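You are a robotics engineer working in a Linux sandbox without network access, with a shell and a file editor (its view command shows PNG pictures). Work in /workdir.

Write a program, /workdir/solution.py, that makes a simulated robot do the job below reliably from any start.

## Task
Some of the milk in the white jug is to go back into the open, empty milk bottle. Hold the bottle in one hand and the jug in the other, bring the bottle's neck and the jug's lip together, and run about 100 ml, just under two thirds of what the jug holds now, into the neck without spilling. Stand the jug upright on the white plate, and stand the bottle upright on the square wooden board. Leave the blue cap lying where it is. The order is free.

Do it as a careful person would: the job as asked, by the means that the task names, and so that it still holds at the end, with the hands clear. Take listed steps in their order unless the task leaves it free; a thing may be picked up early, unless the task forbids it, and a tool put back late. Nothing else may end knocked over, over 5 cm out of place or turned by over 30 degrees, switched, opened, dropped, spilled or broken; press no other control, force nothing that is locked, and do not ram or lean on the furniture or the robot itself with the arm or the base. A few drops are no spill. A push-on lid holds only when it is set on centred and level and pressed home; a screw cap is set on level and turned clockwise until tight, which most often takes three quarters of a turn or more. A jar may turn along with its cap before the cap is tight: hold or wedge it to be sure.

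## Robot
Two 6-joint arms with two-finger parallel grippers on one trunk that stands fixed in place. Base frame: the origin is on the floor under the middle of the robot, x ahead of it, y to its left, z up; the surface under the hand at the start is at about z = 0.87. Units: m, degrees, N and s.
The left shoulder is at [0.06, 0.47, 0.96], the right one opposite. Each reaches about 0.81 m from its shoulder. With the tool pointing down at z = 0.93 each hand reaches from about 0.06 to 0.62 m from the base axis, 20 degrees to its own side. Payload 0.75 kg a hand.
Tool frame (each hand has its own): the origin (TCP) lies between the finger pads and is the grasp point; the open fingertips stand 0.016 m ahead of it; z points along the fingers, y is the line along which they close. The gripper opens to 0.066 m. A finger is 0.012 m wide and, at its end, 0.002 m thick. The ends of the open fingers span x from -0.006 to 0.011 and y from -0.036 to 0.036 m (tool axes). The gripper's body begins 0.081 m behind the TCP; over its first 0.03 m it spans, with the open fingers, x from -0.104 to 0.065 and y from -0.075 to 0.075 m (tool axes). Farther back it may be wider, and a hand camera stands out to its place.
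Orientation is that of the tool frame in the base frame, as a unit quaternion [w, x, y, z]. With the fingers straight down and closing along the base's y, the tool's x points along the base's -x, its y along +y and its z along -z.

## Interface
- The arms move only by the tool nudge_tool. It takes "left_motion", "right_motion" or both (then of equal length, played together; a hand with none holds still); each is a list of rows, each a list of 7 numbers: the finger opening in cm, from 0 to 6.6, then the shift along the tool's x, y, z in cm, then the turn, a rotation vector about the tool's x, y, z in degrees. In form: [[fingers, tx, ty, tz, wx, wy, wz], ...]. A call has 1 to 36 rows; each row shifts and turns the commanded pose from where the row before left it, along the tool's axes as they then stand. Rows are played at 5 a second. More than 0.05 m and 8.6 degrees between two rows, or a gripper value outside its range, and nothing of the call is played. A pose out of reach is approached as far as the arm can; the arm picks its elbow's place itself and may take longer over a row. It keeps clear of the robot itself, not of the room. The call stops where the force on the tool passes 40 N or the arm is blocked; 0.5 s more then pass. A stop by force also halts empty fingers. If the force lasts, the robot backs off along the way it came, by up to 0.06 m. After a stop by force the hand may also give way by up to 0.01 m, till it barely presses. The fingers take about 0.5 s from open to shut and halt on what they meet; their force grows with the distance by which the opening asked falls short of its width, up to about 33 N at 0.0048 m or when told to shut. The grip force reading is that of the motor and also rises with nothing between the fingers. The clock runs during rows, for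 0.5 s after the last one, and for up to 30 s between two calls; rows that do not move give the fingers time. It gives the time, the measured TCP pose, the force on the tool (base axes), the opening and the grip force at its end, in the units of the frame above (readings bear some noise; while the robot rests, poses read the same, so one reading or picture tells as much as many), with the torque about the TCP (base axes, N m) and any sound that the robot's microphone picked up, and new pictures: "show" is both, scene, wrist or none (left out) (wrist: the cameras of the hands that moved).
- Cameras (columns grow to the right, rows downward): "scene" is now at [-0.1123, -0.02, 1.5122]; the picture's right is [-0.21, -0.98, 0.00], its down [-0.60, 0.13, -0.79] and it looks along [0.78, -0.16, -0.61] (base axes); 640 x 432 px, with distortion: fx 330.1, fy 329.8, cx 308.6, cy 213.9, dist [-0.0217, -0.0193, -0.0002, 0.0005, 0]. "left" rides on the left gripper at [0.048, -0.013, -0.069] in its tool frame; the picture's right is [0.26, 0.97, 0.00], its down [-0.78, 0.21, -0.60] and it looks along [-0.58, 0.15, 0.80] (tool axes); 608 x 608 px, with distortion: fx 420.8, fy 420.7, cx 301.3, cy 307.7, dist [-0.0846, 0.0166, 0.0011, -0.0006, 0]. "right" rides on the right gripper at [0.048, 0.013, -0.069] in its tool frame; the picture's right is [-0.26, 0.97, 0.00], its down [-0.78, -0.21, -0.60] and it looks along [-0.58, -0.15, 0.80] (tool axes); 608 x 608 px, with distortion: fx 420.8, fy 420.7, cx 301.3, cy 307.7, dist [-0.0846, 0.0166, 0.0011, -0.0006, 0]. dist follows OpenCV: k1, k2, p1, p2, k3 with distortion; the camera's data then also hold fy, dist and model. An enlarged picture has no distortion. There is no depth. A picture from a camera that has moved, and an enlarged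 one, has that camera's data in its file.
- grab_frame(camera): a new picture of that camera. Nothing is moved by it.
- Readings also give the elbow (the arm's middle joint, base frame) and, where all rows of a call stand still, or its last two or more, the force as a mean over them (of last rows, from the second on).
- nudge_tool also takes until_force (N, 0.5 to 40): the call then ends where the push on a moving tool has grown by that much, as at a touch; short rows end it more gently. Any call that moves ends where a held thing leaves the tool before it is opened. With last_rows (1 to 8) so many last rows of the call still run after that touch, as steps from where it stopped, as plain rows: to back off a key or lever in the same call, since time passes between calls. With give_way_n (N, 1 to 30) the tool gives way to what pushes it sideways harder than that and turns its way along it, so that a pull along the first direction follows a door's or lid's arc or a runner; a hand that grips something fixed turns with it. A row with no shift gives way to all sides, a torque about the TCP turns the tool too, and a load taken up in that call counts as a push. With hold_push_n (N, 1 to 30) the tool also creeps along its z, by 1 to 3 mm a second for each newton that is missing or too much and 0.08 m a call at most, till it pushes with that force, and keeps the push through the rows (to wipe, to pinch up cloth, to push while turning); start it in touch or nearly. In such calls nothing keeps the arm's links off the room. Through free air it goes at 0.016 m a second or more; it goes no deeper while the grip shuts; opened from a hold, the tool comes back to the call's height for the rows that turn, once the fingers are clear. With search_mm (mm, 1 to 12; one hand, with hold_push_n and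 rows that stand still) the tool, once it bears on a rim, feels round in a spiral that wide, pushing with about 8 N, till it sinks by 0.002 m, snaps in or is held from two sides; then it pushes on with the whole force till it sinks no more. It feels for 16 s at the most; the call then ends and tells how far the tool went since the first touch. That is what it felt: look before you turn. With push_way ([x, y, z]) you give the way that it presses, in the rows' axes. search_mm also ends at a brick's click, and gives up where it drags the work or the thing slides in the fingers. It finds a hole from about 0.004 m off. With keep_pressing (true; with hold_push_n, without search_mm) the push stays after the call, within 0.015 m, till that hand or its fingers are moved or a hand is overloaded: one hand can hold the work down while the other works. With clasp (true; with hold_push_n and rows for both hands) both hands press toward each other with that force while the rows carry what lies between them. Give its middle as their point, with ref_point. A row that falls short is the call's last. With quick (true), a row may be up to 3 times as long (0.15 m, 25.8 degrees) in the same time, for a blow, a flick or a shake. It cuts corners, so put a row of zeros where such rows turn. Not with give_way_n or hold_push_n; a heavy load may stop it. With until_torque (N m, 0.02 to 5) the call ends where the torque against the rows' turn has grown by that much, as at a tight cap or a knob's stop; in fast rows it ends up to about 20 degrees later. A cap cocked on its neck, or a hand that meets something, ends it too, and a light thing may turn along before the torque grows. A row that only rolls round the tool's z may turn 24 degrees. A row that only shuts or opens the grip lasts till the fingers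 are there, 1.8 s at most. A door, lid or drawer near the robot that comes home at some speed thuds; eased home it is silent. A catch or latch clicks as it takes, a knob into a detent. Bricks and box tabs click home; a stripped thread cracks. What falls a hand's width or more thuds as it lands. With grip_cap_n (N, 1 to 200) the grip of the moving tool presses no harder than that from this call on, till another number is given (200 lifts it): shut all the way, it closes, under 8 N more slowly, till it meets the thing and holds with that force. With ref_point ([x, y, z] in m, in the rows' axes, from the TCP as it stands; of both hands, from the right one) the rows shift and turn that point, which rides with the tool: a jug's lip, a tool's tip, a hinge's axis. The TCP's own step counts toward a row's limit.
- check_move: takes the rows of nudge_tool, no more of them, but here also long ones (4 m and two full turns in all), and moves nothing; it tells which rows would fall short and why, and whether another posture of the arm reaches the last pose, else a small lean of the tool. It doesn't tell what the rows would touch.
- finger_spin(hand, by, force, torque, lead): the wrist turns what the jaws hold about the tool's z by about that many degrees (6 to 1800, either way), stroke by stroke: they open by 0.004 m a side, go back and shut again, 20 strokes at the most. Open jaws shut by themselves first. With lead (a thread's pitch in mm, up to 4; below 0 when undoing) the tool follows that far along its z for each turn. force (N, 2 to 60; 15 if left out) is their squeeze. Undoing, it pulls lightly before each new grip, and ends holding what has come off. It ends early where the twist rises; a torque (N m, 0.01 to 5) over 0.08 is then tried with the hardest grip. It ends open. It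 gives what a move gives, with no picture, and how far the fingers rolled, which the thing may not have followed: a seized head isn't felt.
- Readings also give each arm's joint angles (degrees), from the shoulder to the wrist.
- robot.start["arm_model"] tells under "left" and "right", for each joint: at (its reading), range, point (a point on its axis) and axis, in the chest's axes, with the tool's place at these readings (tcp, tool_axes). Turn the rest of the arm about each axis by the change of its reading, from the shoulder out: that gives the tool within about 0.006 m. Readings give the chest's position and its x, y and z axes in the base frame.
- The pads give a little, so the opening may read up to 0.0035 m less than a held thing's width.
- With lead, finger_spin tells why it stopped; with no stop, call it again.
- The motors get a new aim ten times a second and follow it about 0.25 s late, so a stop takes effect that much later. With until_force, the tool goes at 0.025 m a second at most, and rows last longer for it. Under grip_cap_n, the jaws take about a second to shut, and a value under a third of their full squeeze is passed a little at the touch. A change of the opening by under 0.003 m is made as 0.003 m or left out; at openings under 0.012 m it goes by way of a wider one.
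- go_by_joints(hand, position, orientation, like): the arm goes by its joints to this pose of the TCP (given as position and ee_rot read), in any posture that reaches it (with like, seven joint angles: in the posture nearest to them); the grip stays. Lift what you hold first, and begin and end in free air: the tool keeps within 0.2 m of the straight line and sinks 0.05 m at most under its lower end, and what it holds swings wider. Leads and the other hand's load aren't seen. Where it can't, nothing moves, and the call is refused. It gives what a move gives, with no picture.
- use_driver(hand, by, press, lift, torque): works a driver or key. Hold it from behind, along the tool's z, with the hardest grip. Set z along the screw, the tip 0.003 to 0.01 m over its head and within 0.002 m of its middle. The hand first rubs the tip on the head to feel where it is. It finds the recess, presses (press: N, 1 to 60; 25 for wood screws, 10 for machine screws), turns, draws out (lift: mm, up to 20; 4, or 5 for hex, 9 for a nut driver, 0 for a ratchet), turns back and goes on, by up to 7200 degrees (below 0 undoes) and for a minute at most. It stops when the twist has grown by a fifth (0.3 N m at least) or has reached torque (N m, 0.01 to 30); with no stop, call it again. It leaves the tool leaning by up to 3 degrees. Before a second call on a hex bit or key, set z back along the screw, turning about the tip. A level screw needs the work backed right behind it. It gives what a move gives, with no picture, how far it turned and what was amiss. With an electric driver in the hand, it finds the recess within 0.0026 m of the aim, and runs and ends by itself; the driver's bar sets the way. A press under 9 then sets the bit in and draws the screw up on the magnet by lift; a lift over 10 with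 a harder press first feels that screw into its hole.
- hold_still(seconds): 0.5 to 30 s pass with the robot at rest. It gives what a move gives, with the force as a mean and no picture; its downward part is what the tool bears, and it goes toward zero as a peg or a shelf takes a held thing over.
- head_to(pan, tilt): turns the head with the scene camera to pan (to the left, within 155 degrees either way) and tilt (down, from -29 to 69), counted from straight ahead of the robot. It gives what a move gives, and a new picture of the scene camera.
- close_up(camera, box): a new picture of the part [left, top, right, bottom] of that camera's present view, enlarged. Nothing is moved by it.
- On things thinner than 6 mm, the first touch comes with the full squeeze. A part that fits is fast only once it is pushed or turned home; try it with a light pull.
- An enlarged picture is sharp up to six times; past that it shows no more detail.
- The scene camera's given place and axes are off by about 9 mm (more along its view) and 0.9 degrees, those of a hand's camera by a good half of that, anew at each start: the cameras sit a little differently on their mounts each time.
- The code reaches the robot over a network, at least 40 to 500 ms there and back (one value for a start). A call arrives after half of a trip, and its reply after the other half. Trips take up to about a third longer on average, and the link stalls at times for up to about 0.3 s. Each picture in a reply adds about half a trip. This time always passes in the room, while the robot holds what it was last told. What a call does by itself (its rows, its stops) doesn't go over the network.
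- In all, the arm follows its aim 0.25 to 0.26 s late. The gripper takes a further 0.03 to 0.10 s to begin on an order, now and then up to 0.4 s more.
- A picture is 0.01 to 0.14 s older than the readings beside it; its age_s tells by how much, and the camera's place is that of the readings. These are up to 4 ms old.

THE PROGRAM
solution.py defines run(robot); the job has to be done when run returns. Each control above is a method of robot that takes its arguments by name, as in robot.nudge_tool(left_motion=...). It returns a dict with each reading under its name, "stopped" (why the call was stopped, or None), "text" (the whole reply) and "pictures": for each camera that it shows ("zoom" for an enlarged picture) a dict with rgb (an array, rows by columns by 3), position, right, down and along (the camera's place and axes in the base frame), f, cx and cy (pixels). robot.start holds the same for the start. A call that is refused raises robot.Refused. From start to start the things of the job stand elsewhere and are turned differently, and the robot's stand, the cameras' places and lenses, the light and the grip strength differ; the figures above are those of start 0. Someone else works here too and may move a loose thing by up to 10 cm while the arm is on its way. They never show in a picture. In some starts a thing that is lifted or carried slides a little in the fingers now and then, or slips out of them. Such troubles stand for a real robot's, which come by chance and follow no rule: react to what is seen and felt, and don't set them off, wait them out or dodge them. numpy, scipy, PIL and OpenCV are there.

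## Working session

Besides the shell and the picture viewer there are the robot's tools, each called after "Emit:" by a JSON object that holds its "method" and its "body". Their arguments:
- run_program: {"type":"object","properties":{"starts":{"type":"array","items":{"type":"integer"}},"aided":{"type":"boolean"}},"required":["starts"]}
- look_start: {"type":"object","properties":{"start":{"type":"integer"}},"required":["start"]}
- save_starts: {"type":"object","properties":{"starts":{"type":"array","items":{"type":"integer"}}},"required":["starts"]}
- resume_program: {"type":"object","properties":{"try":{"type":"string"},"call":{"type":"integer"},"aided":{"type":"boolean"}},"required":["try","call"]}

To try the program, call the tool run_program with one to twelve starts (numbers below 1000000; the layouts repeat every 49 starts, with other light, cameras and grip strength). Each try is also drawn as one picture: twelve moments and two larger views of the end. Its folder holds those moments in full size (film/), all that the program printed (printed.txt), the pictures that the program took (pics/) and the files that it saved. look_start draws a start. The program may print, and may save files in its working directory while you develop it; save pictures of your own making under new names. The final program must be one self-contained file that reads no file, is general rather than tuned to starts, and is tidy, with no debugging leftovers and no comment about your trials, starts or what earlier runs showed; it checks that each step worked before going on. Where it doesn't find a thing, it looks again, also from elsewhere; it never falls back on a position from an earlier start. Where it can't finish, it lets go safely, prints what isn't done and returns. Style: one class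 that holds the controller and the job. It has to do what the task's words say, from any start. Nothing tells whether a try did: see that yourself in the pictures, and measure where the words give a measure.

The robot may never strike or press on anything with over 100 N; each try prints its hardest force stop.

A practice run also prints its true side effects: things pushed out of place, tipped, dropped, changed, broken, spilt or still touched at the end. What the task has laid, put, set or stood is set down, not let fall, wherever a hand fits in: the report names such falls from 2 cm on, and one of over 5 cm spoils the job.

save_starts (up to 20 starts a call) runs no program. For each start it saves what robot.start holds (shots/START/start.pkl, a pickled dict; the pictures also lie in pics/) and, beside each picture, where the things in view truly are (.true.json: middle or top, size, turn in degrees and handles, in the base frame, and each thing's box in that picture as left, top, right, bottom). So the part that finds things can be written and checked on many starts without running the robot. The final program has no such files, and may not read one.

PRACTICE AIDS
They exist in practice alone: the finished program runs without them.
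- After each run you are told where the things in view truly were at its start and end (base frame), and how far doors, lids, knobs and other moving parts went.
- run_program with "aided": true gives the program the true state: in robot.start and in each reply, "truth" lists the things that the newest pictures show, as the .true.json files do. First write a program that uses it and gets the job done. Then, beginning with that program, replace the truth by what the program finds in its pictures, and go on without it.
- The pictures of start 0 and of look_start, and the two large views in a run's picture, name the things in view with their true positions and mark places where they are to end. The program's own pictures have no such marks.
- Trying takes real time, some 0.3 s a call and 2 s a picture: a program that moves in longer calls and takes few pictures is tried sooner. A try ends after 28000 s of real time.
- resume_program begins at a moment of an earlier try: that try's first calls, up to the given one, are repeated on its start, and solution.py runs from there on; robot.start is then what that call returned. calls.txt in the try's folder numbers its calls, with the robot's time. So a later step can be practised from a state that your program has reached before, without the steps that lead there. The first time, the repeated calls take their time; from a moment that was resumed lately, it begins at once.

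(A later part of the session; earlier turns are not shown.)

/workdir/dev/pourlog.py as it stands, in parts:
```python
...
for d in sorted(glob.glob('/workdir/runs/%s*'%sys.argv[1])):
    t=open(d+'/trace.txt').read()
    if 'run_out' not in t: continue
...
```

```bash
cd /workdir; sed -n 640,940p job.py
```

```text
                p, R = self.level_head(p, R)
        return p, upright(R)

    def covered(self, view, thing):
        """A head picture with the arms masked, and for the sake of a flat thing the jug and the bottle too."""
        rods = []
        for hand, tall in HELD_BY.items():
            p, R = self.pose(hand)
            body, wrist = p - 0.11 * R[:, 2], p - 0.2 * R[:, 2]
            rods += [(self.state[hand + "_elbow"], wrist, 0.045), (wrist, body, 0.06), (body, p, 0.025)]
            if thing in ("plate", "board") and tall in self.seen:
                top = self.held(hand)[0] if hand in self.hold else self.seen[tall]
                shape = dict(jug=[(0.015, 0.115, 0.055)], bottle=[(0.005, 0.05, 0.026), (0.08, 0.21, 0.056)])[tall]
                rods += [(top - upper * UP, top - lower * UP, radius) for upper, lower, radius in shape]
        hidden = np.zeros(view["log"].shape[:2], np.uint8)
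        for a, b, radius in rods:
            for point in np.linspace(a, b, 14):
                depth = (point - view["eye"]) @ view["axes"][:, 2]
                if depth > 0.15:
                    cv2.circle(hidden, tuple(map(int, self.project(view, point))), int(radius * view["f"] / depth), 1, -1)
        return dict(view, hidden=hidden)

    def look_around(self, pan, again=True):
        """A picture from the head camera, turned to the bench."""
        if np.abs(np.subtract(self.state["head pan, tilt"], (pan, 41))).max() > 1.5:
            reply = self.call("head_to", pan=pan, tilt=41)
        elif again:
            reply = self.call("grab_frame", camera="scene")
        else:
            return self.scene
        view = self.view(reply["pictures"]["scene"])
        shift, axes = self.head or (np.zeros(3), np.eye(3))
        self.scene = dict(view, eye=view["eye"] + view["axes"] @ shift, axes=view["axes"] @ axes)
        return self.scene

    def level_head(self, p, R):
        """Correct the head camera so that the jug, seen at this pose, stands upright on the bench."""
        eye, axes, level = self.scene["eye"], self.scene["axes"], leaning(R[:, 2]).T
        ray = level @ (p - eye)
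        shift = ray * (TABLE + JUG_HEIGHT - eye[2] - ray[2]) / ray[2]
        self.head = axes.T @ shift, axes.T @ level @ axes
        self.scene.update(eye=eye + shift, axes=level @ axes)
        return eye + shift + ray, level @ R

    def sight(self, hand, outline, p, R, span, lean, spin, least, view=None):
        """A thing's pose as the hand's camera sees it, within about `span` metres of where it is expected."""
        view = view or self.look(hand)
        if span > 0.01:
            p, R, score = self.seek(view, HELD_BY[hand], p, R, span, lean)
        else:
            p, R, score = self.fit(view, outline, p, R, span, lean, spin, self.pose(hand)[0], 13000 * span, 8, 0.55)
        if score < least:
            raise RuntimeError("the %s hand's camera does not see what it expects" % hand)
        return p, R

    def sight_jug(self, R, slack):
        p, view = self.confirm("jug"), self.look("right")
        p, R = self.sight("right", self.body_outline, p, R, 0.05, 4, 0, FAINT, view)
        return self.learn("jug", *self.with_handle(view, p, R, slack))

    def glance(self, thing):
        """Where the head sees a thing now; while an arm hides it, where it was seen a moment ago."""
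        try:
            return self.find(thing, again=False)[0]
        except RuntimeError:
            return self.seen[thing]

    def confirm(self, thing):
        """Where a thing stands now that the hand has come near."""
        before = self.seen[thing]
        if np.linalg.norm(self.glance(thing) - before) > 0.015:
            raise RuntimeError("the %s has been moved" % thing)
        return self.seen[thing]

    def learn(self, thing, p, R):
        """Correct an arm's model, so that its camera sees this thing upright and where the head sees it; gives its pose then."""
        hand = HAND_FOR[thing]
        arm, (at, axes) = self.arm[hand], self.pose(hand)
        J = np.radians(self.forward(hand, self.joints(hand))[2])
        H = np.block([[J[:3] + np.cross(J[3:].T, p - at).T, np.eye(3)], [J[3:5], np.zeros((2, 3))]])
        miss = np.r_[self.seen[thing] - p, np.cross(R[:, 2], UP)[:2]]
        weight = np.linalg.inv(H @ arm["doubt"] @ H.T + np.diag([0.003, 0.003, 0.003, 0.014, 0.014]) ** 2)
        if miss @ weight @ miss < 30:
            gain = arm["doubt"] @ H.T @ weight
            arm["error"] += gain @ miss
            arm["doubt"] -= gain @ H @ arm["doubt"]
        now, turned = self.pose(hand)
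        return now + turned @ axes.T @ (p - at), upright(turned @ axes.T @ R)

    def with_handle(self, view, p, R, span):
        """The jug's pose, its handle being sought within `span` degrees; one that does not show is behind the jug."""
        yaws, merits = np.arange(-span, span + 1, 2), []
        tensor = self.edge_tensor(view, p)
        for yaw in yaws:
            Q = R @ turn(UP, yaw)
            P, T = self.handle_outline(Q.T @ (view["eye"] - p))
            merit, seen = self.edge_merit(view, tensor, p + P @ Q.T, T @ Q.T) if len(P) else (np.zeros(0), False)
            merits.append(((merit - 0.35) * seen).sum() - 2 * np.any(seen) - abs(yaw) / 200)
        R = R @ turn(UP, yaws[np.argmax(merits)])
        return self.fit(view, self.jug_outline, p, R, 0.002, 1, 1.5, reach=12)[:2]

    def outline(self, thing):
        return dict(jug=self.body_outline, bottle=self.neck_outline, plate=self.plate_outline, board=self.board_outline)[thing]

    @staticmethod
    def bench(z, pitch):
        return np.stack(np.meshgrid(np.arange(0.26, 0.8, pitch), np.arange(-0.52, 0.58, pitch), [z]), -1).reshape(-1, 3)

    def in_sight(self, view, pixels):
        seen = ((pixels > 2) & (pixels < np.array(view["log"].shape[1::-1]) - 3)).all(-1)
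        return seen & (self.sample(view["hidden"], pixels) == 0) if "hidden" in view else seen

    def shade(self, view):
        """The picture's colours, as logarithms, against those of the bench's wood."""
        bench = self.bench(TABLE, 0.015)
        pixels = self.project(view, bench[(np.abs(bench - [0.5, 0, TABLE]) < [0.2, 0.35, 1]).all(1)])
        wood = np.median(self.sample(view["log"], pixels)[self.in_sight(view, pixels)], axis=0)
        return cv2.GaussianBlur(view["log"], (0, 0), 1) - wood

    def colour_share(self, view, thing, places):
        """How much of the thing, were it at each of these places, would have its colour."""
        shade = self.shade(view)
        pale, light = shade[..., 2] - shade[..., 0], shade[..., 1]
        if thing == "board":
            match = np.clip(-pale / 0.08, 0, 1) * (pale > -0.45) * (np.abs(light) < 0.6)
        else:
            match = np.clip(pale / 0.1 - 0.8, 0, 1) * (light > -0.8) * (light - shade[..., 0] > -0.05)
        rings = dict(jug=[(0.04, 0), (0.035, -0.05), (0.035, -0.11)],
                     bottle=[(0.01, 0), (0.012, -0.015), (0.03, -0.06), (0.038, -0.15)],
                     plate=[(0.085, 0), (0.06, 0), (0.03, 0)], board=[(0.07, 0), (0.04, 0)])[thing]
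        body = joined([arc(radius, z, np.arange(10) * np.pi / 5) for radius, z in rings])[0]
        pixels = self.project(view, places[:, None] + body)
        seen = self.in_sight(view, pixels)
        return (self.sample(match.astype(np.float32), pixels) * seen).sum(1) / (0.7 * seen.sum(1) + 0.3 * len(body))

    @staticmethod
    def edge_tensor(view, near):
        """The products of the picture's gradients, at a blur that suits things near this point."""
        blur = max(1.0, 0.0016 * view["f"] / np.linalg.norm(near - view["eye"]))
        smooth = cv2.GaussianBlur(view["log"], (0, 0), 0.7 * blur)
        gy, gx = (blur * np.gradient(smooth, axis=k) for k in (0, 1))
        return cv2.GaussianBlur(np.dstack([(gx * gx).sum(2), (gx * gy).sum(2), (gy * gy).sum(2)]), (0, 0), 0.5 * blur)

    def edge_merit(self, view, tensor, P, T):
        """How well each point of an outline lies on an edge that runs its way, and whether it can be seen."""
        uv = self.project(view, P)
        tx, ty = np.moveaxis(unit(self.project(view, P + 1e-4 * T) - uv), -1, 0)
        xx, xy, yy = np.moveaxis(self.sample(tensor, uv), -1, 0)
        along = np.maximum(xx * tx * tx + 2 * xy * tx * ty + yy * ty * ty, 0)
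        strength = np.maximum(np.sqrt(np.maximum(xx + yy - along, 0)) - 2 * np.sqrt(along), 0)
        seen = self.in_sight(view, uv)
        return seen * strength / (strength + 0.02), seen

    def candidates(self, view, thing):
        """The likeliest poses of a standing thing: the best one near its last place, then the best three on the bench."""
        if thing in self.seen:
            around = np.stack(np.meshgrid(*[np.arange(-0.024, 0.025, 0.003)] * 2, [0]), -1).reshape(-1, 3)
            weights = self.colour_share(view, thing, self.seen[thing] + around) ** 2 / (1 + (around ** 2).sum(1) / 0.03 ** 2)
            yield from self.best_poses(view, thing, self.seen[thing] + around, weights, 1)
        places = self.bench(TABLE + HEIGHT[thing], 0.004)
        share = self.colour_share(view, thing, places)
        keep = np.argsort(-share)[:2500]
        yield from self.best_poses(view, thing, places[keep], share[keep] ** 2, 3)

    def best_poses(self, view, thing, places, weights, count):
        toward = view["eye"] - places
        if thing == "board":
            turns, eye = np.arange(0, 90, 5)[:, None] + np.zeros(len(places)), UP
        else:
            turns, eye = yaw_of(toward.T)[None], np.array([np.hypot(*toward[:, :2].T).mean(), 0, toward[0, 2]])
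        P, T = (part[::2] for part in self.outline(thing)(eye))
        tensor, scores, found = self.edge_tensor(view, places[0]), [], []
        for yaws in turns:
            spin = np.array([turn(UP, -yaw) for yaw in yaws])
            merit, seen = self.edge_merit(view, tensor, places[:, None] + P @ spin, T @ spin)
            scores.append(weights * merit.sum(1) / (0.6 * seen.sum(1) + 0.4 * len(P)))
        best, scores = np.argmax(scores, 0), np.max(scores, 0)
        for _ in range(count):
            k = scores.argmax()
            found.append((places[k], turn(UP, turns[best[k], k])))
            scores[np.linalg.norm(places - places[k], axis=1) < 0.025] = 0
        return found

    # ---------------------------------------------------------------- kinematics

    def read_arm_model(self, start, hand):
        model = start["arm_model"][hand]
        origin, axes = np.array(start["chest position"]), np.array(start["chest axes"])
        return dict(at=np.array(model["at"])[JOINTS], range=np.array(model["range"])[JOINTS],
                    axis=unit(np.array(model["axis"])[JOINTS] @ axes),
                    point=origin + np.array(model["point"])[JOINTS] @ axes,
                    tcp=origin + np.array(model["tcp"]) @ axes,
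                    axes=matrix(rotvec(np.array(model["tool_axes"]).dot(axes).T @ tool(0, 90).T)) @ tool(0, 90),
                    aim=self.joints(hand), sag=np.zeros(6), band=DEAD_BAND.copy(), way=np.zeros(6),
                    error=np.zeros(9), doubt=np.diag(ARM_DOUBT ** 2))

    def joints(self, hand):
        return np.array(self.state[hand + "_joint angles"])[JOINTS]

    def pose(self, hand):
        return self.forward(hand, self.exact_joints(hand))[:2]

    def forward(self, hand, q, as_read=False):
        """The tool's place and axes at these joint angles, and the Jacobian there."""
        arm, R, t, axes, points = self.arm[hand], np.eye(3), np.zeros(3), [], []
        error = np.zeros(9) if as_read else arm["error"]
        for axis, point, angle in zip(arm["axis"], arm["point"], np.radians(q + error[:6] - arm["at"])):
            axes.append(R @ axis)
            points.append(R @ point + t)
            Q = matrix(axis * angle)
            R, t = R @ Q, t + R @ (point - Q @ point)
        p, axes = R @ arm["tcp"] + t, np.array(axes)
        return p + error[6:], R @ arm["axes"], np.vstack([np.cross(axes, p - np.array(points)).T, axes.T])

    def inverse(self, hand, p, R, q):
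        """Joint angles near q for this pose, and how far (m) they fall short of it."""
        low, high = self.arm[hand]["range"].T + [[4], [-4]]
        low[2] = 13                                         # the elbow stays bent
        weight = np.array([1, 1, 1, 0.2, 0.2, 0.2])
        q = np.array(q, float)
        for _ in range(40):
            at, axes, J = self.forward(hand, q)
            error, J = weight * np.r_[p - at, rotvec(R @ axes.T)], weight[:, None] * J
            if np.linalg.norm(error) < 1e-4:
                break
            for _ in range(2):
                step = np.degrees(np.linalg.solve(J.T @ J + 1e-4 * np.eye(6), J.T @ error))
                J = J * np.where(step > 0, q < high, q > low)
            q = np.clip(q + step * min(1, 20 / np.abs(step).max()), low, high)
        return q, np.linalg.norm(error)

    def posture(self, hand, p, R, near):
        q, short = self.inverse(hand, p, R, near)
        if short > 0.004:
            raise RuntimeError("the %s hand cannot reach %s" % (hand, np.round(p, 2)))
        return q

    def reaches(self, hand, poses, q, about=(0, 0, 0)):
        for p, R in poses:
            path = self.straight(hand, q, p, R, 0.06, 15, about)
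            if path is None:
                return False
            q = path[-1]
        return True

    def azimuth(self, hand, p):
        return yaw_of(p - self.arm[hand]["point"][0])

    def range(self, hand, p):
        return np.linalg.norm((p - self.arm[hand]["point"][0])[..., :2], axis=-1)

    # -------------------------------------------------------------------- motion

    def call(self, control, **arguments):
        reply = getattr(self.robot, control)(**arguments)
        if "left_position" in reply:
            self.state = reply
        return reply

    def play(self, hand, aims, **options):
        """Command these joint angles one after the other; tells why the arm stopped, if it did."""
        arm, rows = self.arm[hand], []
        p, R, _ = self.forward(hand, arm["aim"], as_read=True)
        for aim in aims:
            p1, R1, _ = self.forward(hand, aim, as_read=True)
            step = np.r_[100 * R.T @ (p1 - p), np.degrees(rotvec(R.T @ R1))]
            parts = int(max(np.linalg.norm(step[:3]) / 4.8, np.linalg.norm(step[3:]) / 8.4)) + 1
            for k in range(parts):
                shift = matrix(np.radians(step[3:]) * k / parts).T @ step[:3]
                rows.append([self.opening[hand], *map(float, np.r_[shift, step[3:]] / parts)])
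            p, R = p1, R1
        arm["aim"] = aims[-1]
        for first in range(0, len(rows), 36):
            reply = self.call("nudge_tool", **{hand + "_motion": rows[first:first + 36]}, **options)
            if reply["stopped"]:
                arm.update(aim=self.joints(hand), way=np.zeros(6))
                return reply["stopped"]
        return None

    def follow(self, hand, path):
        """Drive through joint angles, leading each joint by what its friction and its load take away."""
        arm, start = self.arm[hand], self.exact_joints(hand)
        anchor, way, aims = start, np.zeros(6), []
        for q in path:
            moves = np.abs(q - anchor) > 0.07
            way, anchor = np.where(moves, np.sign(q - anchor), way), np.where(moves, q, anchor)
            aims.append(q + arm["sag"] + arm["band"] * way)
        stopped = self.play(hand, aims)
        if not stopped:
            error = np.clip(path[-1] - self.exact_joints(hand), -1, 1) * np.abs(way) * [0.7, 1, 0.7, 0.5, 0.5, 0.5]
            share = 0.5 * ((way * arm["way"] < 0) & (np.abs(path[-1] - start).max() < 6))
            arm["band"] = np.clip(arm["band"] + share * error * way, 0.3 * DEAD_BAND, 2 * DEAD_BAND)
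            arm["sag"] = np.clip(arm["sag"] + (1 - share) * error, -3, 3)
            arm["way"] = np.where(way != 0, way, arm["way"])
        return stopped

    def exact_joints(self, hand):
        """The joint readings, refined by the finer reading of the tool's place."""
        q = self.joints(hand)
        p, _, J = self.forward(hand, q, as_read=True)
        J = J[:3]
```

```bash
cd /workdir; sed -n 940,1240p job.py; cat dev/run.py
```

```text
        J = J[:3]
        return q + np.degrees(J.T @ np.linalg.solve(J @ J.T + 1e-3 * np.eye(3), self.state[hand + "_position"] - p))

    def straight(self, hand, q, p, R, step=0.03, angle=7, about=(0, 0, 0)):
        """Joint angles that take the tool's point `about` along a line to the pose; None if out of reach."""
        p0, R0, _ = self.forward(hand, q)
        spin, a, b = rotvec(R0.T @ R), p0 + R0 @ about, p + R @ about
        count = int(max(np.linalg.norm(p - p0) / step, np.degrees(np.linalg.norm(spin)) / angle)) + 1
        path = []
        for t in np.arange(1, count + 1) / count:
            Q = R0 @ matrix(spin * t)
            q, short = self.inverse(hand, a + (b - a) * t - Q @ about, Q, q)
            if short > 0.004:
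                return None
            path.append(q)
        return path

    def go(self, hand, p, R, within=None, **pace):
        """Move in a straight line, and correct what is left over `within`."""
        for _ in range(4):
            path = self.straight(hand, self.exact_joints(hand), p, R, **pace)
            if path is None:
                raise RuntimeError("the %s hand cannot reach %s" % (hand, np.round(p, 2)))
            stopped = self.follow(hand, path)
            if stopped:
                raise RuntimeError("the %s hand was stopped: %s" % (hand, stopped))
            if within is None or np.linalg.norm(self.pose(hand)[0] - p) < within:
                return

    def swing(self, hand, goal):
        """Move by the joints, through free air."""
        q = self.exact_joints(hand)
        count = int(np.abs((goal - q) * [2.5, 2.5, 2, 1, 1, 1]).max() / 7) + 1
        stopped = self.follow(hand, list(np.linspace(q, goal, count + 1)[1:]))
        if stopped:
            raise RuntimeError("the %s hand was stopped: %s" % (hand, stopped))

    def grip(self, hand, opening, rows=4, **options):
        """Set the fingers (cm) with the joints' springs relaxed, so that the arm does not creep."""
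        self.opening[hand] = opening
        return self.play(hand, [self.exact_joints(hand) + self.arm[hand]["sag"]] * rows, **options)

    # ------------------------------------------------------------------- cameras

    @staticmethod
    def view(picture):
        axes = np.column_stack([picture["right"], picture["down"], picture["along"]])
        u, _, vt = np.linalg.svd(axes)
        return dict(picture, eye=np.array(picture["position"], float), axes=u @ vt,
                    log=np.log(picture["rgb"].astype(np.float32) + 6))

    def hand_view(self, hand, picture):
        """A hand camera's picture with its calibrated place, and with the fingers masked."""
        (p, R), (eye, axes) = self.pose(hand), self.mount[hand]
        view = dict(self.view(picture), eye=p + R @ eye, axes=R @ axes)
        view["hidden"] = np.zeros(view["log"].shape[:2], np.uint8)
        half = self.state[hand + "_width"] / 2
        for side in (-1, 1):
            corners = np.array([(0.009, half + 0.003, 0.016), (0.009, half, 0.016), (-0.002, half, 0.016),
                                (0.015, half + 0.015, -0.015), (-0.012, half + 0.003, -0.015)]) * [1, side, 1]
            uv = self.project(view, p + corners @ R.T)
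            uv[3:] += 9 * (uv[3:] - uv[[0, 2]])
            cv2.fillConvexPoly(view["hidden"], cv2.convexHull(np.clip(uv, -9000, 9000).astype(np.int32)), 1)
        view["hidden"] = cv2.dilate(view["hidden"], np.ones((9, 9), np.uint8))
        return view

    def look(self, hand):
        return self.hand_view(hand, self.call("grab_frame", camera=hand)["pictures"][hand])

    def zoom(self, camera, view, point, half):
        """An enlarged picture that reaches `half` metres to either side of a point."""
        rows, columns = view["log"].shape[:2]
        size = np.array([columns, rows])
        reach = np.minimum(half * view["f"] / np.linalg.norm(point - view["eye"]) * size / columns, size / 2)
        middle = np.clip(self.project(view, point), reach, size - reach)
        box = [int(round(x)) for x in (*(middle - reach), *(middle + reach))]
        picture = self.call("close_up", camera=camera, box=box)["pictures"]["zoom"]
        return dict(self.view(picture), eye=view["eye"], axes=view["axes"])

    @staticmethod
    def project(view, points):
        d = (np.asarray(points) - view["eye"]) @ view["axes"]
        x, y = (d[..., k] / np.maximum(d[..., 2], 1e-3) for k in (0, 1))
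        if view.get("dist") is not None:
            k1, k2, p1, p2 = view["dist"][:4]
            r2 = np.minimum(x * x + y * y, 1.8)
            s = 1 + k1 * r2 + k2 * r2 ** 2
            x, y = x * s + 2 * p1 * x * y + p2 * (r2 + 2 * x * x), y * s + p1 * (r2 + 2 * y * y) + 2 * p2 * x * y
        return np.stack([view["cx"] + view["f"] * x, view["cy"] + view.get("fy", view["f"]) * y], -1)

    @staticmethod
    def sample(image, pixels):
        flat = pixels.astype(np.float32).reshape(-1, 2)
        block = np.resize(flat, (len(flat) // 1024 + 1, 1024, 2))
        values = cv2.remap(image, block, None, cv2.INTER_LINEAR, borderMode=cv2.BORDER_REPLICATE)
        return values.reshape(-1, *image.shape[2:])[:len(flat)].reshape(pixels.shape[:-1] + image.shape[2:])

    def calibrate_camera(self, hand, picture):
        """Where the camera truly sits on the hand, from where it sees the open fingertips."""
        (p, R), view = self.pose(hand), self.view(picture)
        view.update(eye=R.T @ (view["eye"] - p), axes=R.T @ view["axes"])
        half, edges = self.state[hand + "_width"] / 2, []
        for side in (-1, 1):
            for a, b, count in (((0.0129, half + 0.0105, -0.005), (0.0089, half + 0.0031, 0.0135), 14),
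                                ((0.0072, half, 0.015), (0.0004, half, 0.015), 10),
                                ((-0.0015, half + 0.0001, 0.0135), (-0.0117, half + 0.0029, -0.015), 14)):
                ends = np.array([a, b]) * [1, side, 1]
                edges.append(line(*ends[::side], count))
        P, T = joined(edges)
        outward = 0.0015 * unit(np.cross(P - view["eye"], T))
        bright = cv2.GaussianBlur(view["log"].max(2), (0, 0), 2)
        bright = np.minimum(bright, np.percentile(bright, 70) - 0.4)
        rng, best, spread = np.random.default_rng(0), np.zeros(3), np.eye(3) * 0.005 ** 2
        for _ in range(8):
            shifts = np.vstack([best, rng.multivariate_normal(best, spread, 4000)])
            out, inside = (self.sample(bright, self.project(view, P + k * outward - shifts[:, None])) for k in (1, -1))
            merit = np.tanh((out - inside) / 0.4).mean(1) - 0.002 * ((shifts / 0.004) ** 2).sum(1)
            elite = shifts[np.argsort(-merit)[:40]]
            best, spread = elite[0], np.cov(elite.T) + 0.1 * spread
        view["eye"] = view["eye"] + best
        at, axes, _ = self.fit(view, lambda eye: (P, T), np.zeros(3), np.eye(3), 0.004, 0.3, pivot=view["eye"], reach=15)
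        return axes.T @ (view["eye"] - at), axes.T @ view["axes"]

    # ------------------------------------------------------------ outline fitting

    def edge_table(self, view, P, T, reach):
        """The edges that cross each point of an outline within `reach` pixels: where they lie and what they are worth."""
        uv = self.project(view, P)
        along = unit(self.project(view, P + 1e-4 * T) - uv)
        across = np.c_[along[:, 1], -along[:, 0]]
        offsets = np.arange(-reach, reach + 1e-6, 0.5)
        grid = uv[:, None] + offsets[:, None] * across[:, None]
        shades = np.mean([self.sample(view["log"], grid + k * along[:, None]) for k in range(-3, 4)], 0)
        strength = 2 * np.linalg.norm(gaussian_filter1d(shades, 2, axis=1, order=1, mode="nearest"), axis=2)
        seen = self.in_sight(view, grid)
        before, middle, after = strength[:, :-2], strength[:, 1:-1], strength[:, 2:]
        places = offsets[1:-1] + 0.25 * (before - after) / np.minimum(before - 2 * middle + after, -1e-9)
        worth = ((middle >= before) & (middle > after) & seen[:, 1:-1]) * (middle / (middle + 0.03)) ** 2
        return uv, across, places, worth, seen[:, len(offsets) // 2]

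    def align(self, view, model, reach, rng, x):
        """Move the parameters x, each of unit spread, till model(x, x_seen) lies on the picture's edges."""
        count = len(x)
        while True:
            x0, blur = x, max(1.0, reach / 20)
            P, T = model(x0, x0)
            uv, across, places, worth, seen = self.edge_table(view, P, T, reach)
            if seen.sum() < 20:
                return x, 0.0
            J = 1e3 * np.column_stack([((self.project(view, model(x0 + 1e-3 * e, x0)[0]) - uv) * across).sum(1)
                                       for e in np.eye(count)])
            rows, step = np.arange(len(P)), np.zeros(count)
            if reach > 3:
                spread = np.linalg.inv(np.eye(count) + J[seen].T @ J[seen] / seen.sum() / (reach / 3) ** 2)
                for width in blur * np.geomspace(2, 1, 7):
                    merit = gaussian_filter1d(maximum_filter1d(worth, int(2 * width) | 1), width, mode="constant")
                    merit[:, [0, -1]] = 0
                    steps = step + rng.standard_normal((1200, count)) @ np.linalg.cholesky(spread).T
                    steps[0] = step
                    cells = np.clip(np.rint((steps @ J.T + reach) * 2 - 1), 0, worth.shape[1] - 1).astype(int)
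                    total = merit[rows, cells].sum(1) - 0.3 * ((steps + x0) ** 2).sum(1)
                    elite = steps[np.argsort(-total)[:30]]
                    step, spread = elite[:6].mean(0), np.cov(elite.T) + 0.1 * spread
            for _ in range(6):
                weights = worth / (1 + ((places - (J @ step)[:, None]) / blur) ** 2) ** 2
                nearest = weights.argmax(1)
                w = weights[rows, nearest]
                pull = J.T @ (w * np.where(w > 0, places[rows, nearest], 0)) / blur ** 2
                step = np.linalg.solve(J.T @ (J * w[:, None]) / blur ** 2 + np.eye(count), pull - x0)
            x = x0 + step
            if reach <= 3:
                return x, w[seen].mean()
            reach = 3 if reach < 9 else round(reach / 2.5)

    def fit(self, view, outline, p, R, shift, lean, spin=0.0, pivot=None, reach=40, tries=1, good=1.0):
        """The pose near (p, R) at which a thing's outline lies on the picture's edges, and how well (0 to 1).

        shift (m), lean (degrees, about the pivot) and spin (about its own axis) say how far off (p, R) may be.
        """
        pivot = p if pivot is None else pivot
        spread = np.r_[np.ones(3) * shift, np.radians([lean, lean, lean, spin])]
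        shapes = {}

        def place(x):
            Q = matrix((x * spread)[3:6])
            return pivot + Q @ (p - pivot) + (x * spread)[:3], Q @ R @ matrix(UP * x[6] * spread[6])

        def model(x, x_seen):
            if x_seen.tobytes() not in shapes:
                at, axes = place(x_seen)
                shapes[x_seen.tobytes()] = outline(axes.T @ (view["eye"] - at))
            (P, T), (at, axes) = shapes[x_seen.tobytes()], place(x)
            return at + P @ axes.T, T @ axes.T

        rng, best = np.random.default_rng(0), (-np.inf, None, 0.0)
        for attempt in range(tries):
            x, score = self.align(view, model, round(reach), rng, rng.standard_normal(7) * (0.7 if attempt else 0))
            best = max(best, (score - 0.002 * x @ x, x, score), key=lambda entry: entry[0])
            if best[0] > good:
                break
        return (*place(best[1]), best[2])

    def seek(self, view, thing, p, R, span, lean, good=0.55):
        """Like fit, but from the likeliest places within `span` metres of p; a far neck must be white too."""
        outline, ray = self.outline(thing), unit(p - view["eye"])
        right = unit(np.cross(view["axes"][:, 1], ray))
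        steps = np.linspace(-span, span, 2 * int(span / 0.0025) + 1)
        shifts = np.stack(np.meshgrid(steps, steps, np.linspace(-0.6, 0.6, 5) * span), -1).reshape(-1, 3)
        places = p + shifts @ [right, np.cross(ray, right), ray]
        P, T = (part[::2] @ R.T for part in outline(R.T @ (view["eye"] - p)))
        merit = self.edge_merit(view, self.edge_tensor(view, p), places[:, None] + P, T)[0].mean(1)
        merit *= 1 - 0.1 * (shifts ** 2).sum(1) / span ** 2
        best = p, R, 0.0
        for _ in range(6):
            start = places[merit.argmax()]
            merit[np.linalg.norm(np.cross(places - start, ray), axis=1) < 0.007] = 0
            at, axes, score = self.fit(view, outline, start, R, 0.002 + span / 12, lean, 0, start + P.mean(0), 20 + 700 * span, 2, good)
            if thing == "bottle" and span > 0.03:
                score *= min(self.colour_share(view, thing, at[None])[0] / 0.85, 1)
            best = max(best, (at, axes, score), key=lambda entry: entry[2])
            if best[2] > good:
                break
        return best

    @staticmethod
    def body_outline(eye):
        """The edges of the jug's body as seen from `eye`; the origin is the middle of the rim."""
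        toward, distance = np.arctan2(eye[1], eye[0]), np.hypot(eye[0], eye[1])
        angles, parts = np.linspace(0, 2 * np.pi, 72, endpoint=False), []
        outward = distance * np.cos(angles - toward) - JUG_RADIUS
        outer, inner = 1.5 * eye[2] + 1.2 * outward > 0, 1.5 * eye[2] - 1.2 * outward > 0
        clear = (outward > 0) | (eye[2] > 0.004)
        parts.append(arc(JUG_RADIUS, -0.0012, angles[(outer | (outward > 0)) & clear]))
        parts.append(arc(JUG_RADIUS - 0.0015, 0, angles[(outer | inner) & clear]))
        parts.append(arc(JUG_RADIUS - 0.003, -0.0012, angles[inner & (eye[2] > 0.004)]))
        if distance > 1.1 * JUG_RADIUS:
            half = np.arccos(JUG_RADIUS / distance)
            parts.append(arc(0.0471, -0.129, toward + np.linspace(0.3 - half, half - 0.3, 30)))
            for side in (-half, half):
                out = heading(np.degrees(toward + side))
                parts.append(line(0.0499 * out - 0.007 * UP, 0.0484 * out - 0.117 * UP, 25))
        return joined(parts)

    @staticmethod
    def handle_outline(eye):
        """The edges of the jug's handle, which lies along x, as far as the body does not cover them."""
        corners, parts = np.insert(JUG_HANDLE, 1, 0, axis=1), []
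        lengths = np.r_[0, np.cumsum(np.linalg.norm(np.diff(corners, axis=0), axis=1))]
        stations = np.linspace(0.008, lengths[-1] - 0.008, 24)
        behind, middle, ahead = (np.column_stack([np.interp(stations + d, lengths, c) for c in corners.T])
                                 for d in (-0.004, 0, 0.004))
        along = unit(ahead - behind)
        for side in (-1, 1):
            edge = middle + side * BAR_RADIUS * unit(np.cross(along, eye - middle))
            sight = edge + np.linspace(0, 0.2, 40)[:, None, None] * unit(eye - edge)
            covered = (np.hypot(sight[..., 0], sight[..., 1]) < JUG_RADIUS + 0.002) & (np.abs(sight[..., 2] + 0.065) < 0.067)
            seen = ~covered.any(0) & (np.abs((along * unit(eye - middle)).sum(1)) < 0.85)
            parts.append((edge[seen], along[seen]))
        return joined(parts)

    def jug_outline(self, eye):
        return joined([self.body_outline(eye), self.handle_outline(eye)])

    @staticmethod
    def plate_outline(eye):
        return arc(PLATE_RADIUS, 0, np.linspace(0, 2 * np.pi, 100, endpoint=False))

    @staticmethod
    def board_outline(eye):
        """The board's upper face, whose middle is the origin, and the lower edges that face the eye."""
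        parts = []
        for yaw in range(0, 360, 90):
            middle, along = BOARD_SIDE / 2 * heading(yaw), 0.07 * heading(yaw + 90)
            for drop in (0, BOARD_HEIGHT)[:1 + int(heading(yaw) @ eye > 0.15)]:
                parts.append(line(middle - along - drop * UP, middle + along - drop * UP, 18))
        return joined(parts)

    @staticmethod
    def neck_outline(eye):
        """The bottle's mouth, which is the origin, and the sides of the neck below it."""
        toward, half = yaw_of(eye), np.degrees(np.arccos(min(NECK_RADIUS / np.hypot(eye[0], eye[1]), 1)))
        sides = [NECK_RADIUS * heading(toward + side) for side in (-half, half)]
        return joined([arc(NECK_RADIUS, 0, np.linspace(0, 2 * np.pi, 64, endpoint=False))]
                      + [line(s - 0.002 * UP, s - 0.012 * UP, 6) for s in sides])

    def tilted_outline(self, eye):
        """The jug's edges with the dry side of its floor, as far as that shows through the mouth."""
        P, T = arc(JUG_FLOOR, -JUG_DEPTH, np.radians(np.linspace(-60, 60, 40)))
        in_mouth = P + (eye - P) * JUG_DEPTH / max(eye[2] + JUG_DEPTH, 1e-6)
        seen = (np.hypot(in_mouth[:, 0], in_mouth[:, 1]) < JUG_BORE - 0.002) & (eye[2] > 0)
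        return joined([self.body_outline(eye), (P[seen], T[seen])])


def run(robot):
    MilkPourer(robot).run()
import sys; sys.path.insert(0,'/workdir'); sys.path.insert(0,'/workdir/dev')
from util import draw
import pickle, numpy as np, cv2, traceback
import job; from job import *
np.set_printoptions(precision=4,suppress=True,linewidth=200)
job.PATIENCE=3
NAMES=dict(jug='plastic water jug',bottle='milk bottle',plate='side plate',board='veneered panel')
class D(MilkPourer):
    "debug: trace.txt gets everything, stdout only what the job prints"
    quiet=True; dry=False
    def __init__(s,robot):
        s.n=0; s.truth={}; s.f=open('trace.txt','w'); s.k=0; s.see(robot.start); s.views=[]; s.log=[robot.start]
        super().__init__(robot); s.quiet=False
    def t(s,*a): print('%3d %5.1f'%(s.n,s.state['time']),*a,file=s.f,flush=True)
    def see(s,r):
        for t in r.get('truth',[]) or []: s.truth[t['name']]=t
    def tr(s,k):
        t=s.truth.get(NAMES[k]); return '' if t is None else 'T %s %s %s'%(t['centre'],t['yaw'],t['tilt'])
    def call(s,c,**k):
        r=super().call(c,**k); s.n+=1; s.see(r); s.log.append(r)
        for l in r.get('text','').split('\n'):
            if 'out of reach' in l or 'sound' in l or 'clear of' in l: s.t('   !',l[:200]); print('   !',s.n,l[:120])
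        if r.get('stopped'): s.t('   ! STOP',r['stopped']); print('   ! STOP',s.n,r['stopped'][:150])
        if c=='nudge_tool':
            h='left' if 'left_motion' in k else 'right'; s.t('    mv',h[0],len(k[h+'_motion']),np.round(s.pose(h)[0],4),np.round(s.joints(h)).astype(int),'w',r[h+'_width'],'F',r[h+'_wrist_force'])
        return r
    def fit(s,v,o,p,R,*a,**k):
        out=super().fit(v,o,p,R,*a,**k)
        if not s.quiet:
            name=o.__name__.replace('_outline',''); P=out[0]+o(out[1].T@(v['eye']-out[0]))[0]@out[1].T; who=sys._getframe(1).f_code.co_name
            im=draw(v,P); cv2.putText(im,'%d %s %.2f'%(s.n,name,out[2]),(5,22),0,0.7,(255,255,0),2); cv2.imwrite('f%03d_%03d_%s.jpg'%(s.k,s.n,name),im[...,::-1],[1,80])
            s.views.append((s.k,s.n,name,who,dict({k:x for k,x in v.items() if k not in('log','rgb','hidden')},**({'mask':cv2.imencode('.png',v['hidden'])[1]} if 'hidden' in v else {})),p,R,a,k,out,s.state['left_width'],s.state['right_width']))
            s.t('  fit%d'%s.k,who,name,'%.2f'%out[2],out[0],'d',np.round(1000*(out[0]-p),1),'tilt %.1f yaw %.0f'%(tilt_of(out[1]),yaw_of(out[1][:,0])),s.tr(dict(neck='bottle',body='jug',tilted='jug').get(name,name))); s.k+=1
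        return out
    def colour_share(s,v,t,P):
        o=super().colour_share(v,t,P)
        if len(P)==1: s.t('  colour',t,o)
        return o
    def learn(s,t,p,R):
        m=s.seen[t]-p; o=super().learn(t,p,R); e=s.arm[HAND_FOR[t]]['error']; s.t('  learn',t,'miss',np.round(1000*m),'%.1f'%tilt_of(R),'-> ',np.round(1000*(s.seen[t]-o[0])),np.round(e[:6],1),np.round(1000*e[6:])); return o
    def milk_edge(s,v,p,R):
        e=super().milk_edge(v,p,R); s.t('  edge %.1f sharp %.3f V %.1f'%(1000*e[0],e[1],s.volume(e[0],tilt_of(R)))); return e
    def track_lip(s,w):
        r=super().track_lip(w); s.t('  lip',r,np.round(1000*turn(UP,-POUR_YAW)@(s.lowest(*s.held('right'))-s.held('left')[0]),1),'tilt %.1f'%tilt_of(s.held('right')[1])); return r
    def run_out(s,a,b):
        s.t('run_out',a,b)
        if s.dry:
            for short,spare,widths in ((8,0.006,(0.005,)),(5,0.002,(0.003,0.006))):
                s.lip_over_neck(a-short,spare,step=0.005,angle=1.5); s.track_lip(widths)
            s.lip_over_neck(60,0.008,step=0.005,angle=2); print('full %.0f'%s.full); s.full+=100; return
        return super().run_out(a,b)
for name in 'leave_loop put_back lift_bottle withdraw take_jug turn_jug jug_aside stand_jug take_bottle stand_bottle pour gauge find give_up'.split():
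    def wrapf(name):
        def f(s,*a,**k):
            s.t(name,*[x for x in a if isinstance(x,str)])
            try: return getattr(MilkPourer,name)(s,*a,**k)
            except RuntimeError as e: s.t('  EXC',name,e); raise
        return f
    setattr(D,name,wrapf(name))
class Replay:
    "answers the first calls from a recorded try, the later ones from the robot"
    def __init__(s,robot,run,n):
        s.robot=robot; s.log=pickle.load(open('/workdir/runs/%s/log.pkl'%run,'rb'))[:n+1]; s.start=s.log.pop(0); s.Refused=robot.Refused
    def __getattr__(s,c): return lambda **k: s.log.pop(0) if s.log else getattr(s.robot,c)(**k)
def go(robot,dry=False,replay=None,cls=None):
    D.dry=dry; d=(cls or D)(Replay(robot,*replay) if replay else robot)
    try: d.run()
    finally: pickle.dump(d.views,open('views.pkl','wb')); pickle.dump(d.log,open('log.pkl','wb'))
```

```bash
cd /workdir; ls runs | tail -50; grep -H "Poured\|^full" runs/*/printed.txt | sed 's#runs/##; s#/printed.txt##'
```

```text
019_start32
020_start32
021_start32
022_start0
023_start0
024_start0
025_start0
025_start17
025_start21
025_start47
025_start5
025_start9
026_start21
026_start31
026_start47
026_start5
026_start9
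027_start12
027_start28
027_start44
027_start47
027_start9
028_start9
029_start9
030_start12
030_start28
030_start47
030_start9
031_start11
031_start13
031_start14
031_start15
031_start16
031_start18
031_start3
031_start4
031_start6
031_start7
032_start15
032_start16
032_start19
032_start71
032_start72
032_start73
032_start74
032_start75
032_start76
032_start81
033_start32
033_start71
023_start0:full 174
023_start0:Poured 100 of 274 ml.
025_start0:full 172
025_start0:Poured 99 of 272 ml.
025_start17:full 172
025_start17:Poured 100 of 272 ml.
026_start21:full 173
026_start21:Poured 100 of 273 ml.
026_start31:full 172
026_start31:Poured 102 of 272 ml.
026_start47:full 172
026_start47:Poured 100 of 272 ml.
026_start5:full 171
026_start5:Poured 99 of 271 ml.
026_start9:full 170
026_start9:Poured 98 of 270 ml.
027_start12:full 171
027_start12:Poured 100 of 271 ml.
027_start44:full 173
027_start44:Poured 97 of 273 ml.
027_start47:full 172
027_start47:Poured 100 of 272 ml.
027_start9:full 176
027_start9:Poured 103 of 276 ml.
028_start9:full 176
028_start9:Poured 103 of 276 ml.
029_start9:full 176
029_start9:Poured 103 of 276 ml.
030_start12:Poured 95 of 172 ml.
030_start28:Poured 93 of 172 ml.
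030_start47:Poured 101 of 172 ml.
030_start9:Poured 105 of 172 ml.
031_start11:Poured 99 of 173 ml.
031_start13:Poured 99 of 173 ml.
031_start14:Poured 91 of 173 ml.
031_start18:Poured 107 of 173 ml.
031_start3:Poured 99 of 172 ml.
031_start4:Poured 92 of 174 ml.
031_start6:Poured 106 of 174 ml.
031_start7:Poured 92 of 172 ml.
032_start15:Poured 99 of 172 ml.
032_start16:Poured 99 of 173 ml.
032_start19:Poured 99 of 172 ml.
032_start72:Poured 99 of 173 ml.
032_start73:Poured 99 of 173 ml.
032_start74:Poured 103 of 172 ml.
032_start75:Poured 102 of 174 ml.
032_start76:Poured 104 of 173 ml.
032_start81:Poured 98 of 174 ml.
033_start32:full 172.32903771859793 69.30557045508226 80.50466558506832
033_start71:full 173.09507434910577 69.24806034940073 80.42604747832878
```

```bash
cd /workdir; grep -H "edge" runs/03[0-3]*/trace.txt | sed 's#runs/##; s#/trace.txt##' | awk '{print $1,$(NF-4),$(NF-2),$NF}' | awk '{a[$1]=a[$1]" | "$2" "$3" "$4} END{for(k in a) print k,a[k]}' | sed 's/:[0-9]* / /' | sort | head -120
```

```text
030_start12  | -1.6 0.033 76.4
030_start12  | -2.4 0.032 77.3
030_start12  | 15.2 0.050 172.5
030_start12  | 15.8 0.059 171.8
030_start28  | -0.8 0.026 79.3
030_start28  | -1.8 0.025 79.7
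030_start28  | 15.0 0.043 172.3 | 16.4 0.048 172.2
030_start47  | -0.2 0.030 85.9
030_start47  | -3.2 0.026 69.9
030_start47  | -3.8 0.028 71.0
030_start47  | 0.4 0.030 85.0
030_start47  | 15.2 0.049 171.9 | 16.4 0.054 171.7
030_start9  | -0.2 0.035 86.7
030_start9  | -4.0 0.024 66.7
030_start9  | -4.6 0.027 67.4
030_start9  | 1.0 0.032 86.9
030_start9  | 15.2 0.053 171.7
030_start9  | 16.4 0.051 172.9
031_start11  | -2.0 0.025 73.5
031_start11  | -3.0 0.024 74.1
031_start11  | 0.2 0.027 87.7
031_start11  | 1.0 0.028 87.3
031_start11  | 14.6 0.049 173.0 | 16.6 0.050 173.2
031_start13  | -0.2 0.029 81.8
031_start13  | -1.2 0.030 81.8
031_start13  | -2.4 0.028 73.3
031_start13  | -3.2 0.027 73.6
031_start13  | 15.4 0.054 172.9 | 15.6 0.049 172.3
031_start14  | 15.2 0.047 173.5 | 17.0 0.050 172.6 | -1.2 0.025 82.2 | -0.2 0.026 81.5
031_start18  | -0.4 0.033 85.1
031_start18  | -4.2 0.029 65.7
031_start18  | -5.0 0.026 66.0
031_start18  | 0.2 0.032 84.2
031_start18  | 15.4 0.051 171.8
031_start18  | 16.8 0.056 173.3
031_start3  | -0.4 0.027 81.4
031_start3  | -1.2 0.027 81.4
031_start3  | -2.2 0.025 73.1
031_start3  | -3.2 0.024 73.3
031_start3  | 15.2 0.045 172.5 | 16.6 0.047 172.2
031_start4  | -0.4 0.032 81.3
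031_start4  | -1.2 0.031 82.0
031_start4  | 15.2 0.029 173.8 | 16.2 0.036 173.9
031_start6  | -0.2 0.034 87.1
031_start6  | -3.8 0.029 67.6
031_start6  | -4.2 0.031 68.3
031_start6  | 0.8 0.035 86.9
031_start6  | 15.2 0.038 173.9 | 16.4 0.041 173.2
031_start7  | -0.8 0.029 80.0
031_start7  | -1.4 0.032 79.7
031_start7  | 15.4 0.051 173.0 | 16.0 0.054 171.1
032_start15  | -2.4 0.028 73.6
032_start15  | -2.8 0.028 73.1
032_start15  | 14.6 0.054 172.9 | 16.2 0.056 171.4
032_start16  | -2.2 0.027 73.5
032_start16  | -2.6 0.027 73.8
032_start16  | 14.8 0.052 173.4 | 15.8 0.050 172.2
032_start19  | -2.4 0.024 73.0
032_start19  | -2.6 0.025 72.8
032_start19  | 15.0 0.043 172.6 | 16.0 0.045 171.8
032_start72  | -2.4 0.024 73.5
032_start72  | -2.8 0.023 73.5
032_start72  | 14.8 0.046 172.9 | 16.8 0.048 172.8
032_start73  | -2.4 0.023 73.4
032_start73  | -3.0 0.022 73.6
032_start73  | 15.4 0.045 172.8 | 16.8 0.048 172.9
032_start74  | -3.6 0.020 68.7
032_start74  | -4.0 0.021 69.2
032_start74  | 14.4 0.043 172.4 | 16.0 0.047 172.0
032_start75  | -2.8 0.030 71.3
032_start75  | -3.2 0.029 72.5
032_start75  | 15.0 0.018 173.8 | 16.6 0.025 173.3
032_start76  | -3.4 0.021 68.1
032_start76  | -4.6 0.020 68.3
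032_start76  | 15.0 0.046 172.4 | 16.2 0.046 172.6
032_start81  | -2.2 0.025 75.3
032_start81  | -2.4 0.026 76.7
032_start81  | 15.8 0.028 174.8 | 15.8 0.030 173.3
033_start32  | 14.2 0.054 171.5 | 16.2 0.059 173.2 | -2.8 0.020 75.4 | -2.2 0.027 74.5
033_start71  | 15.6 0.046 173.1 | 16.2 0.046 173.1 | -4.0 0.021 69.7 | -4.0 0.022 66.9
```

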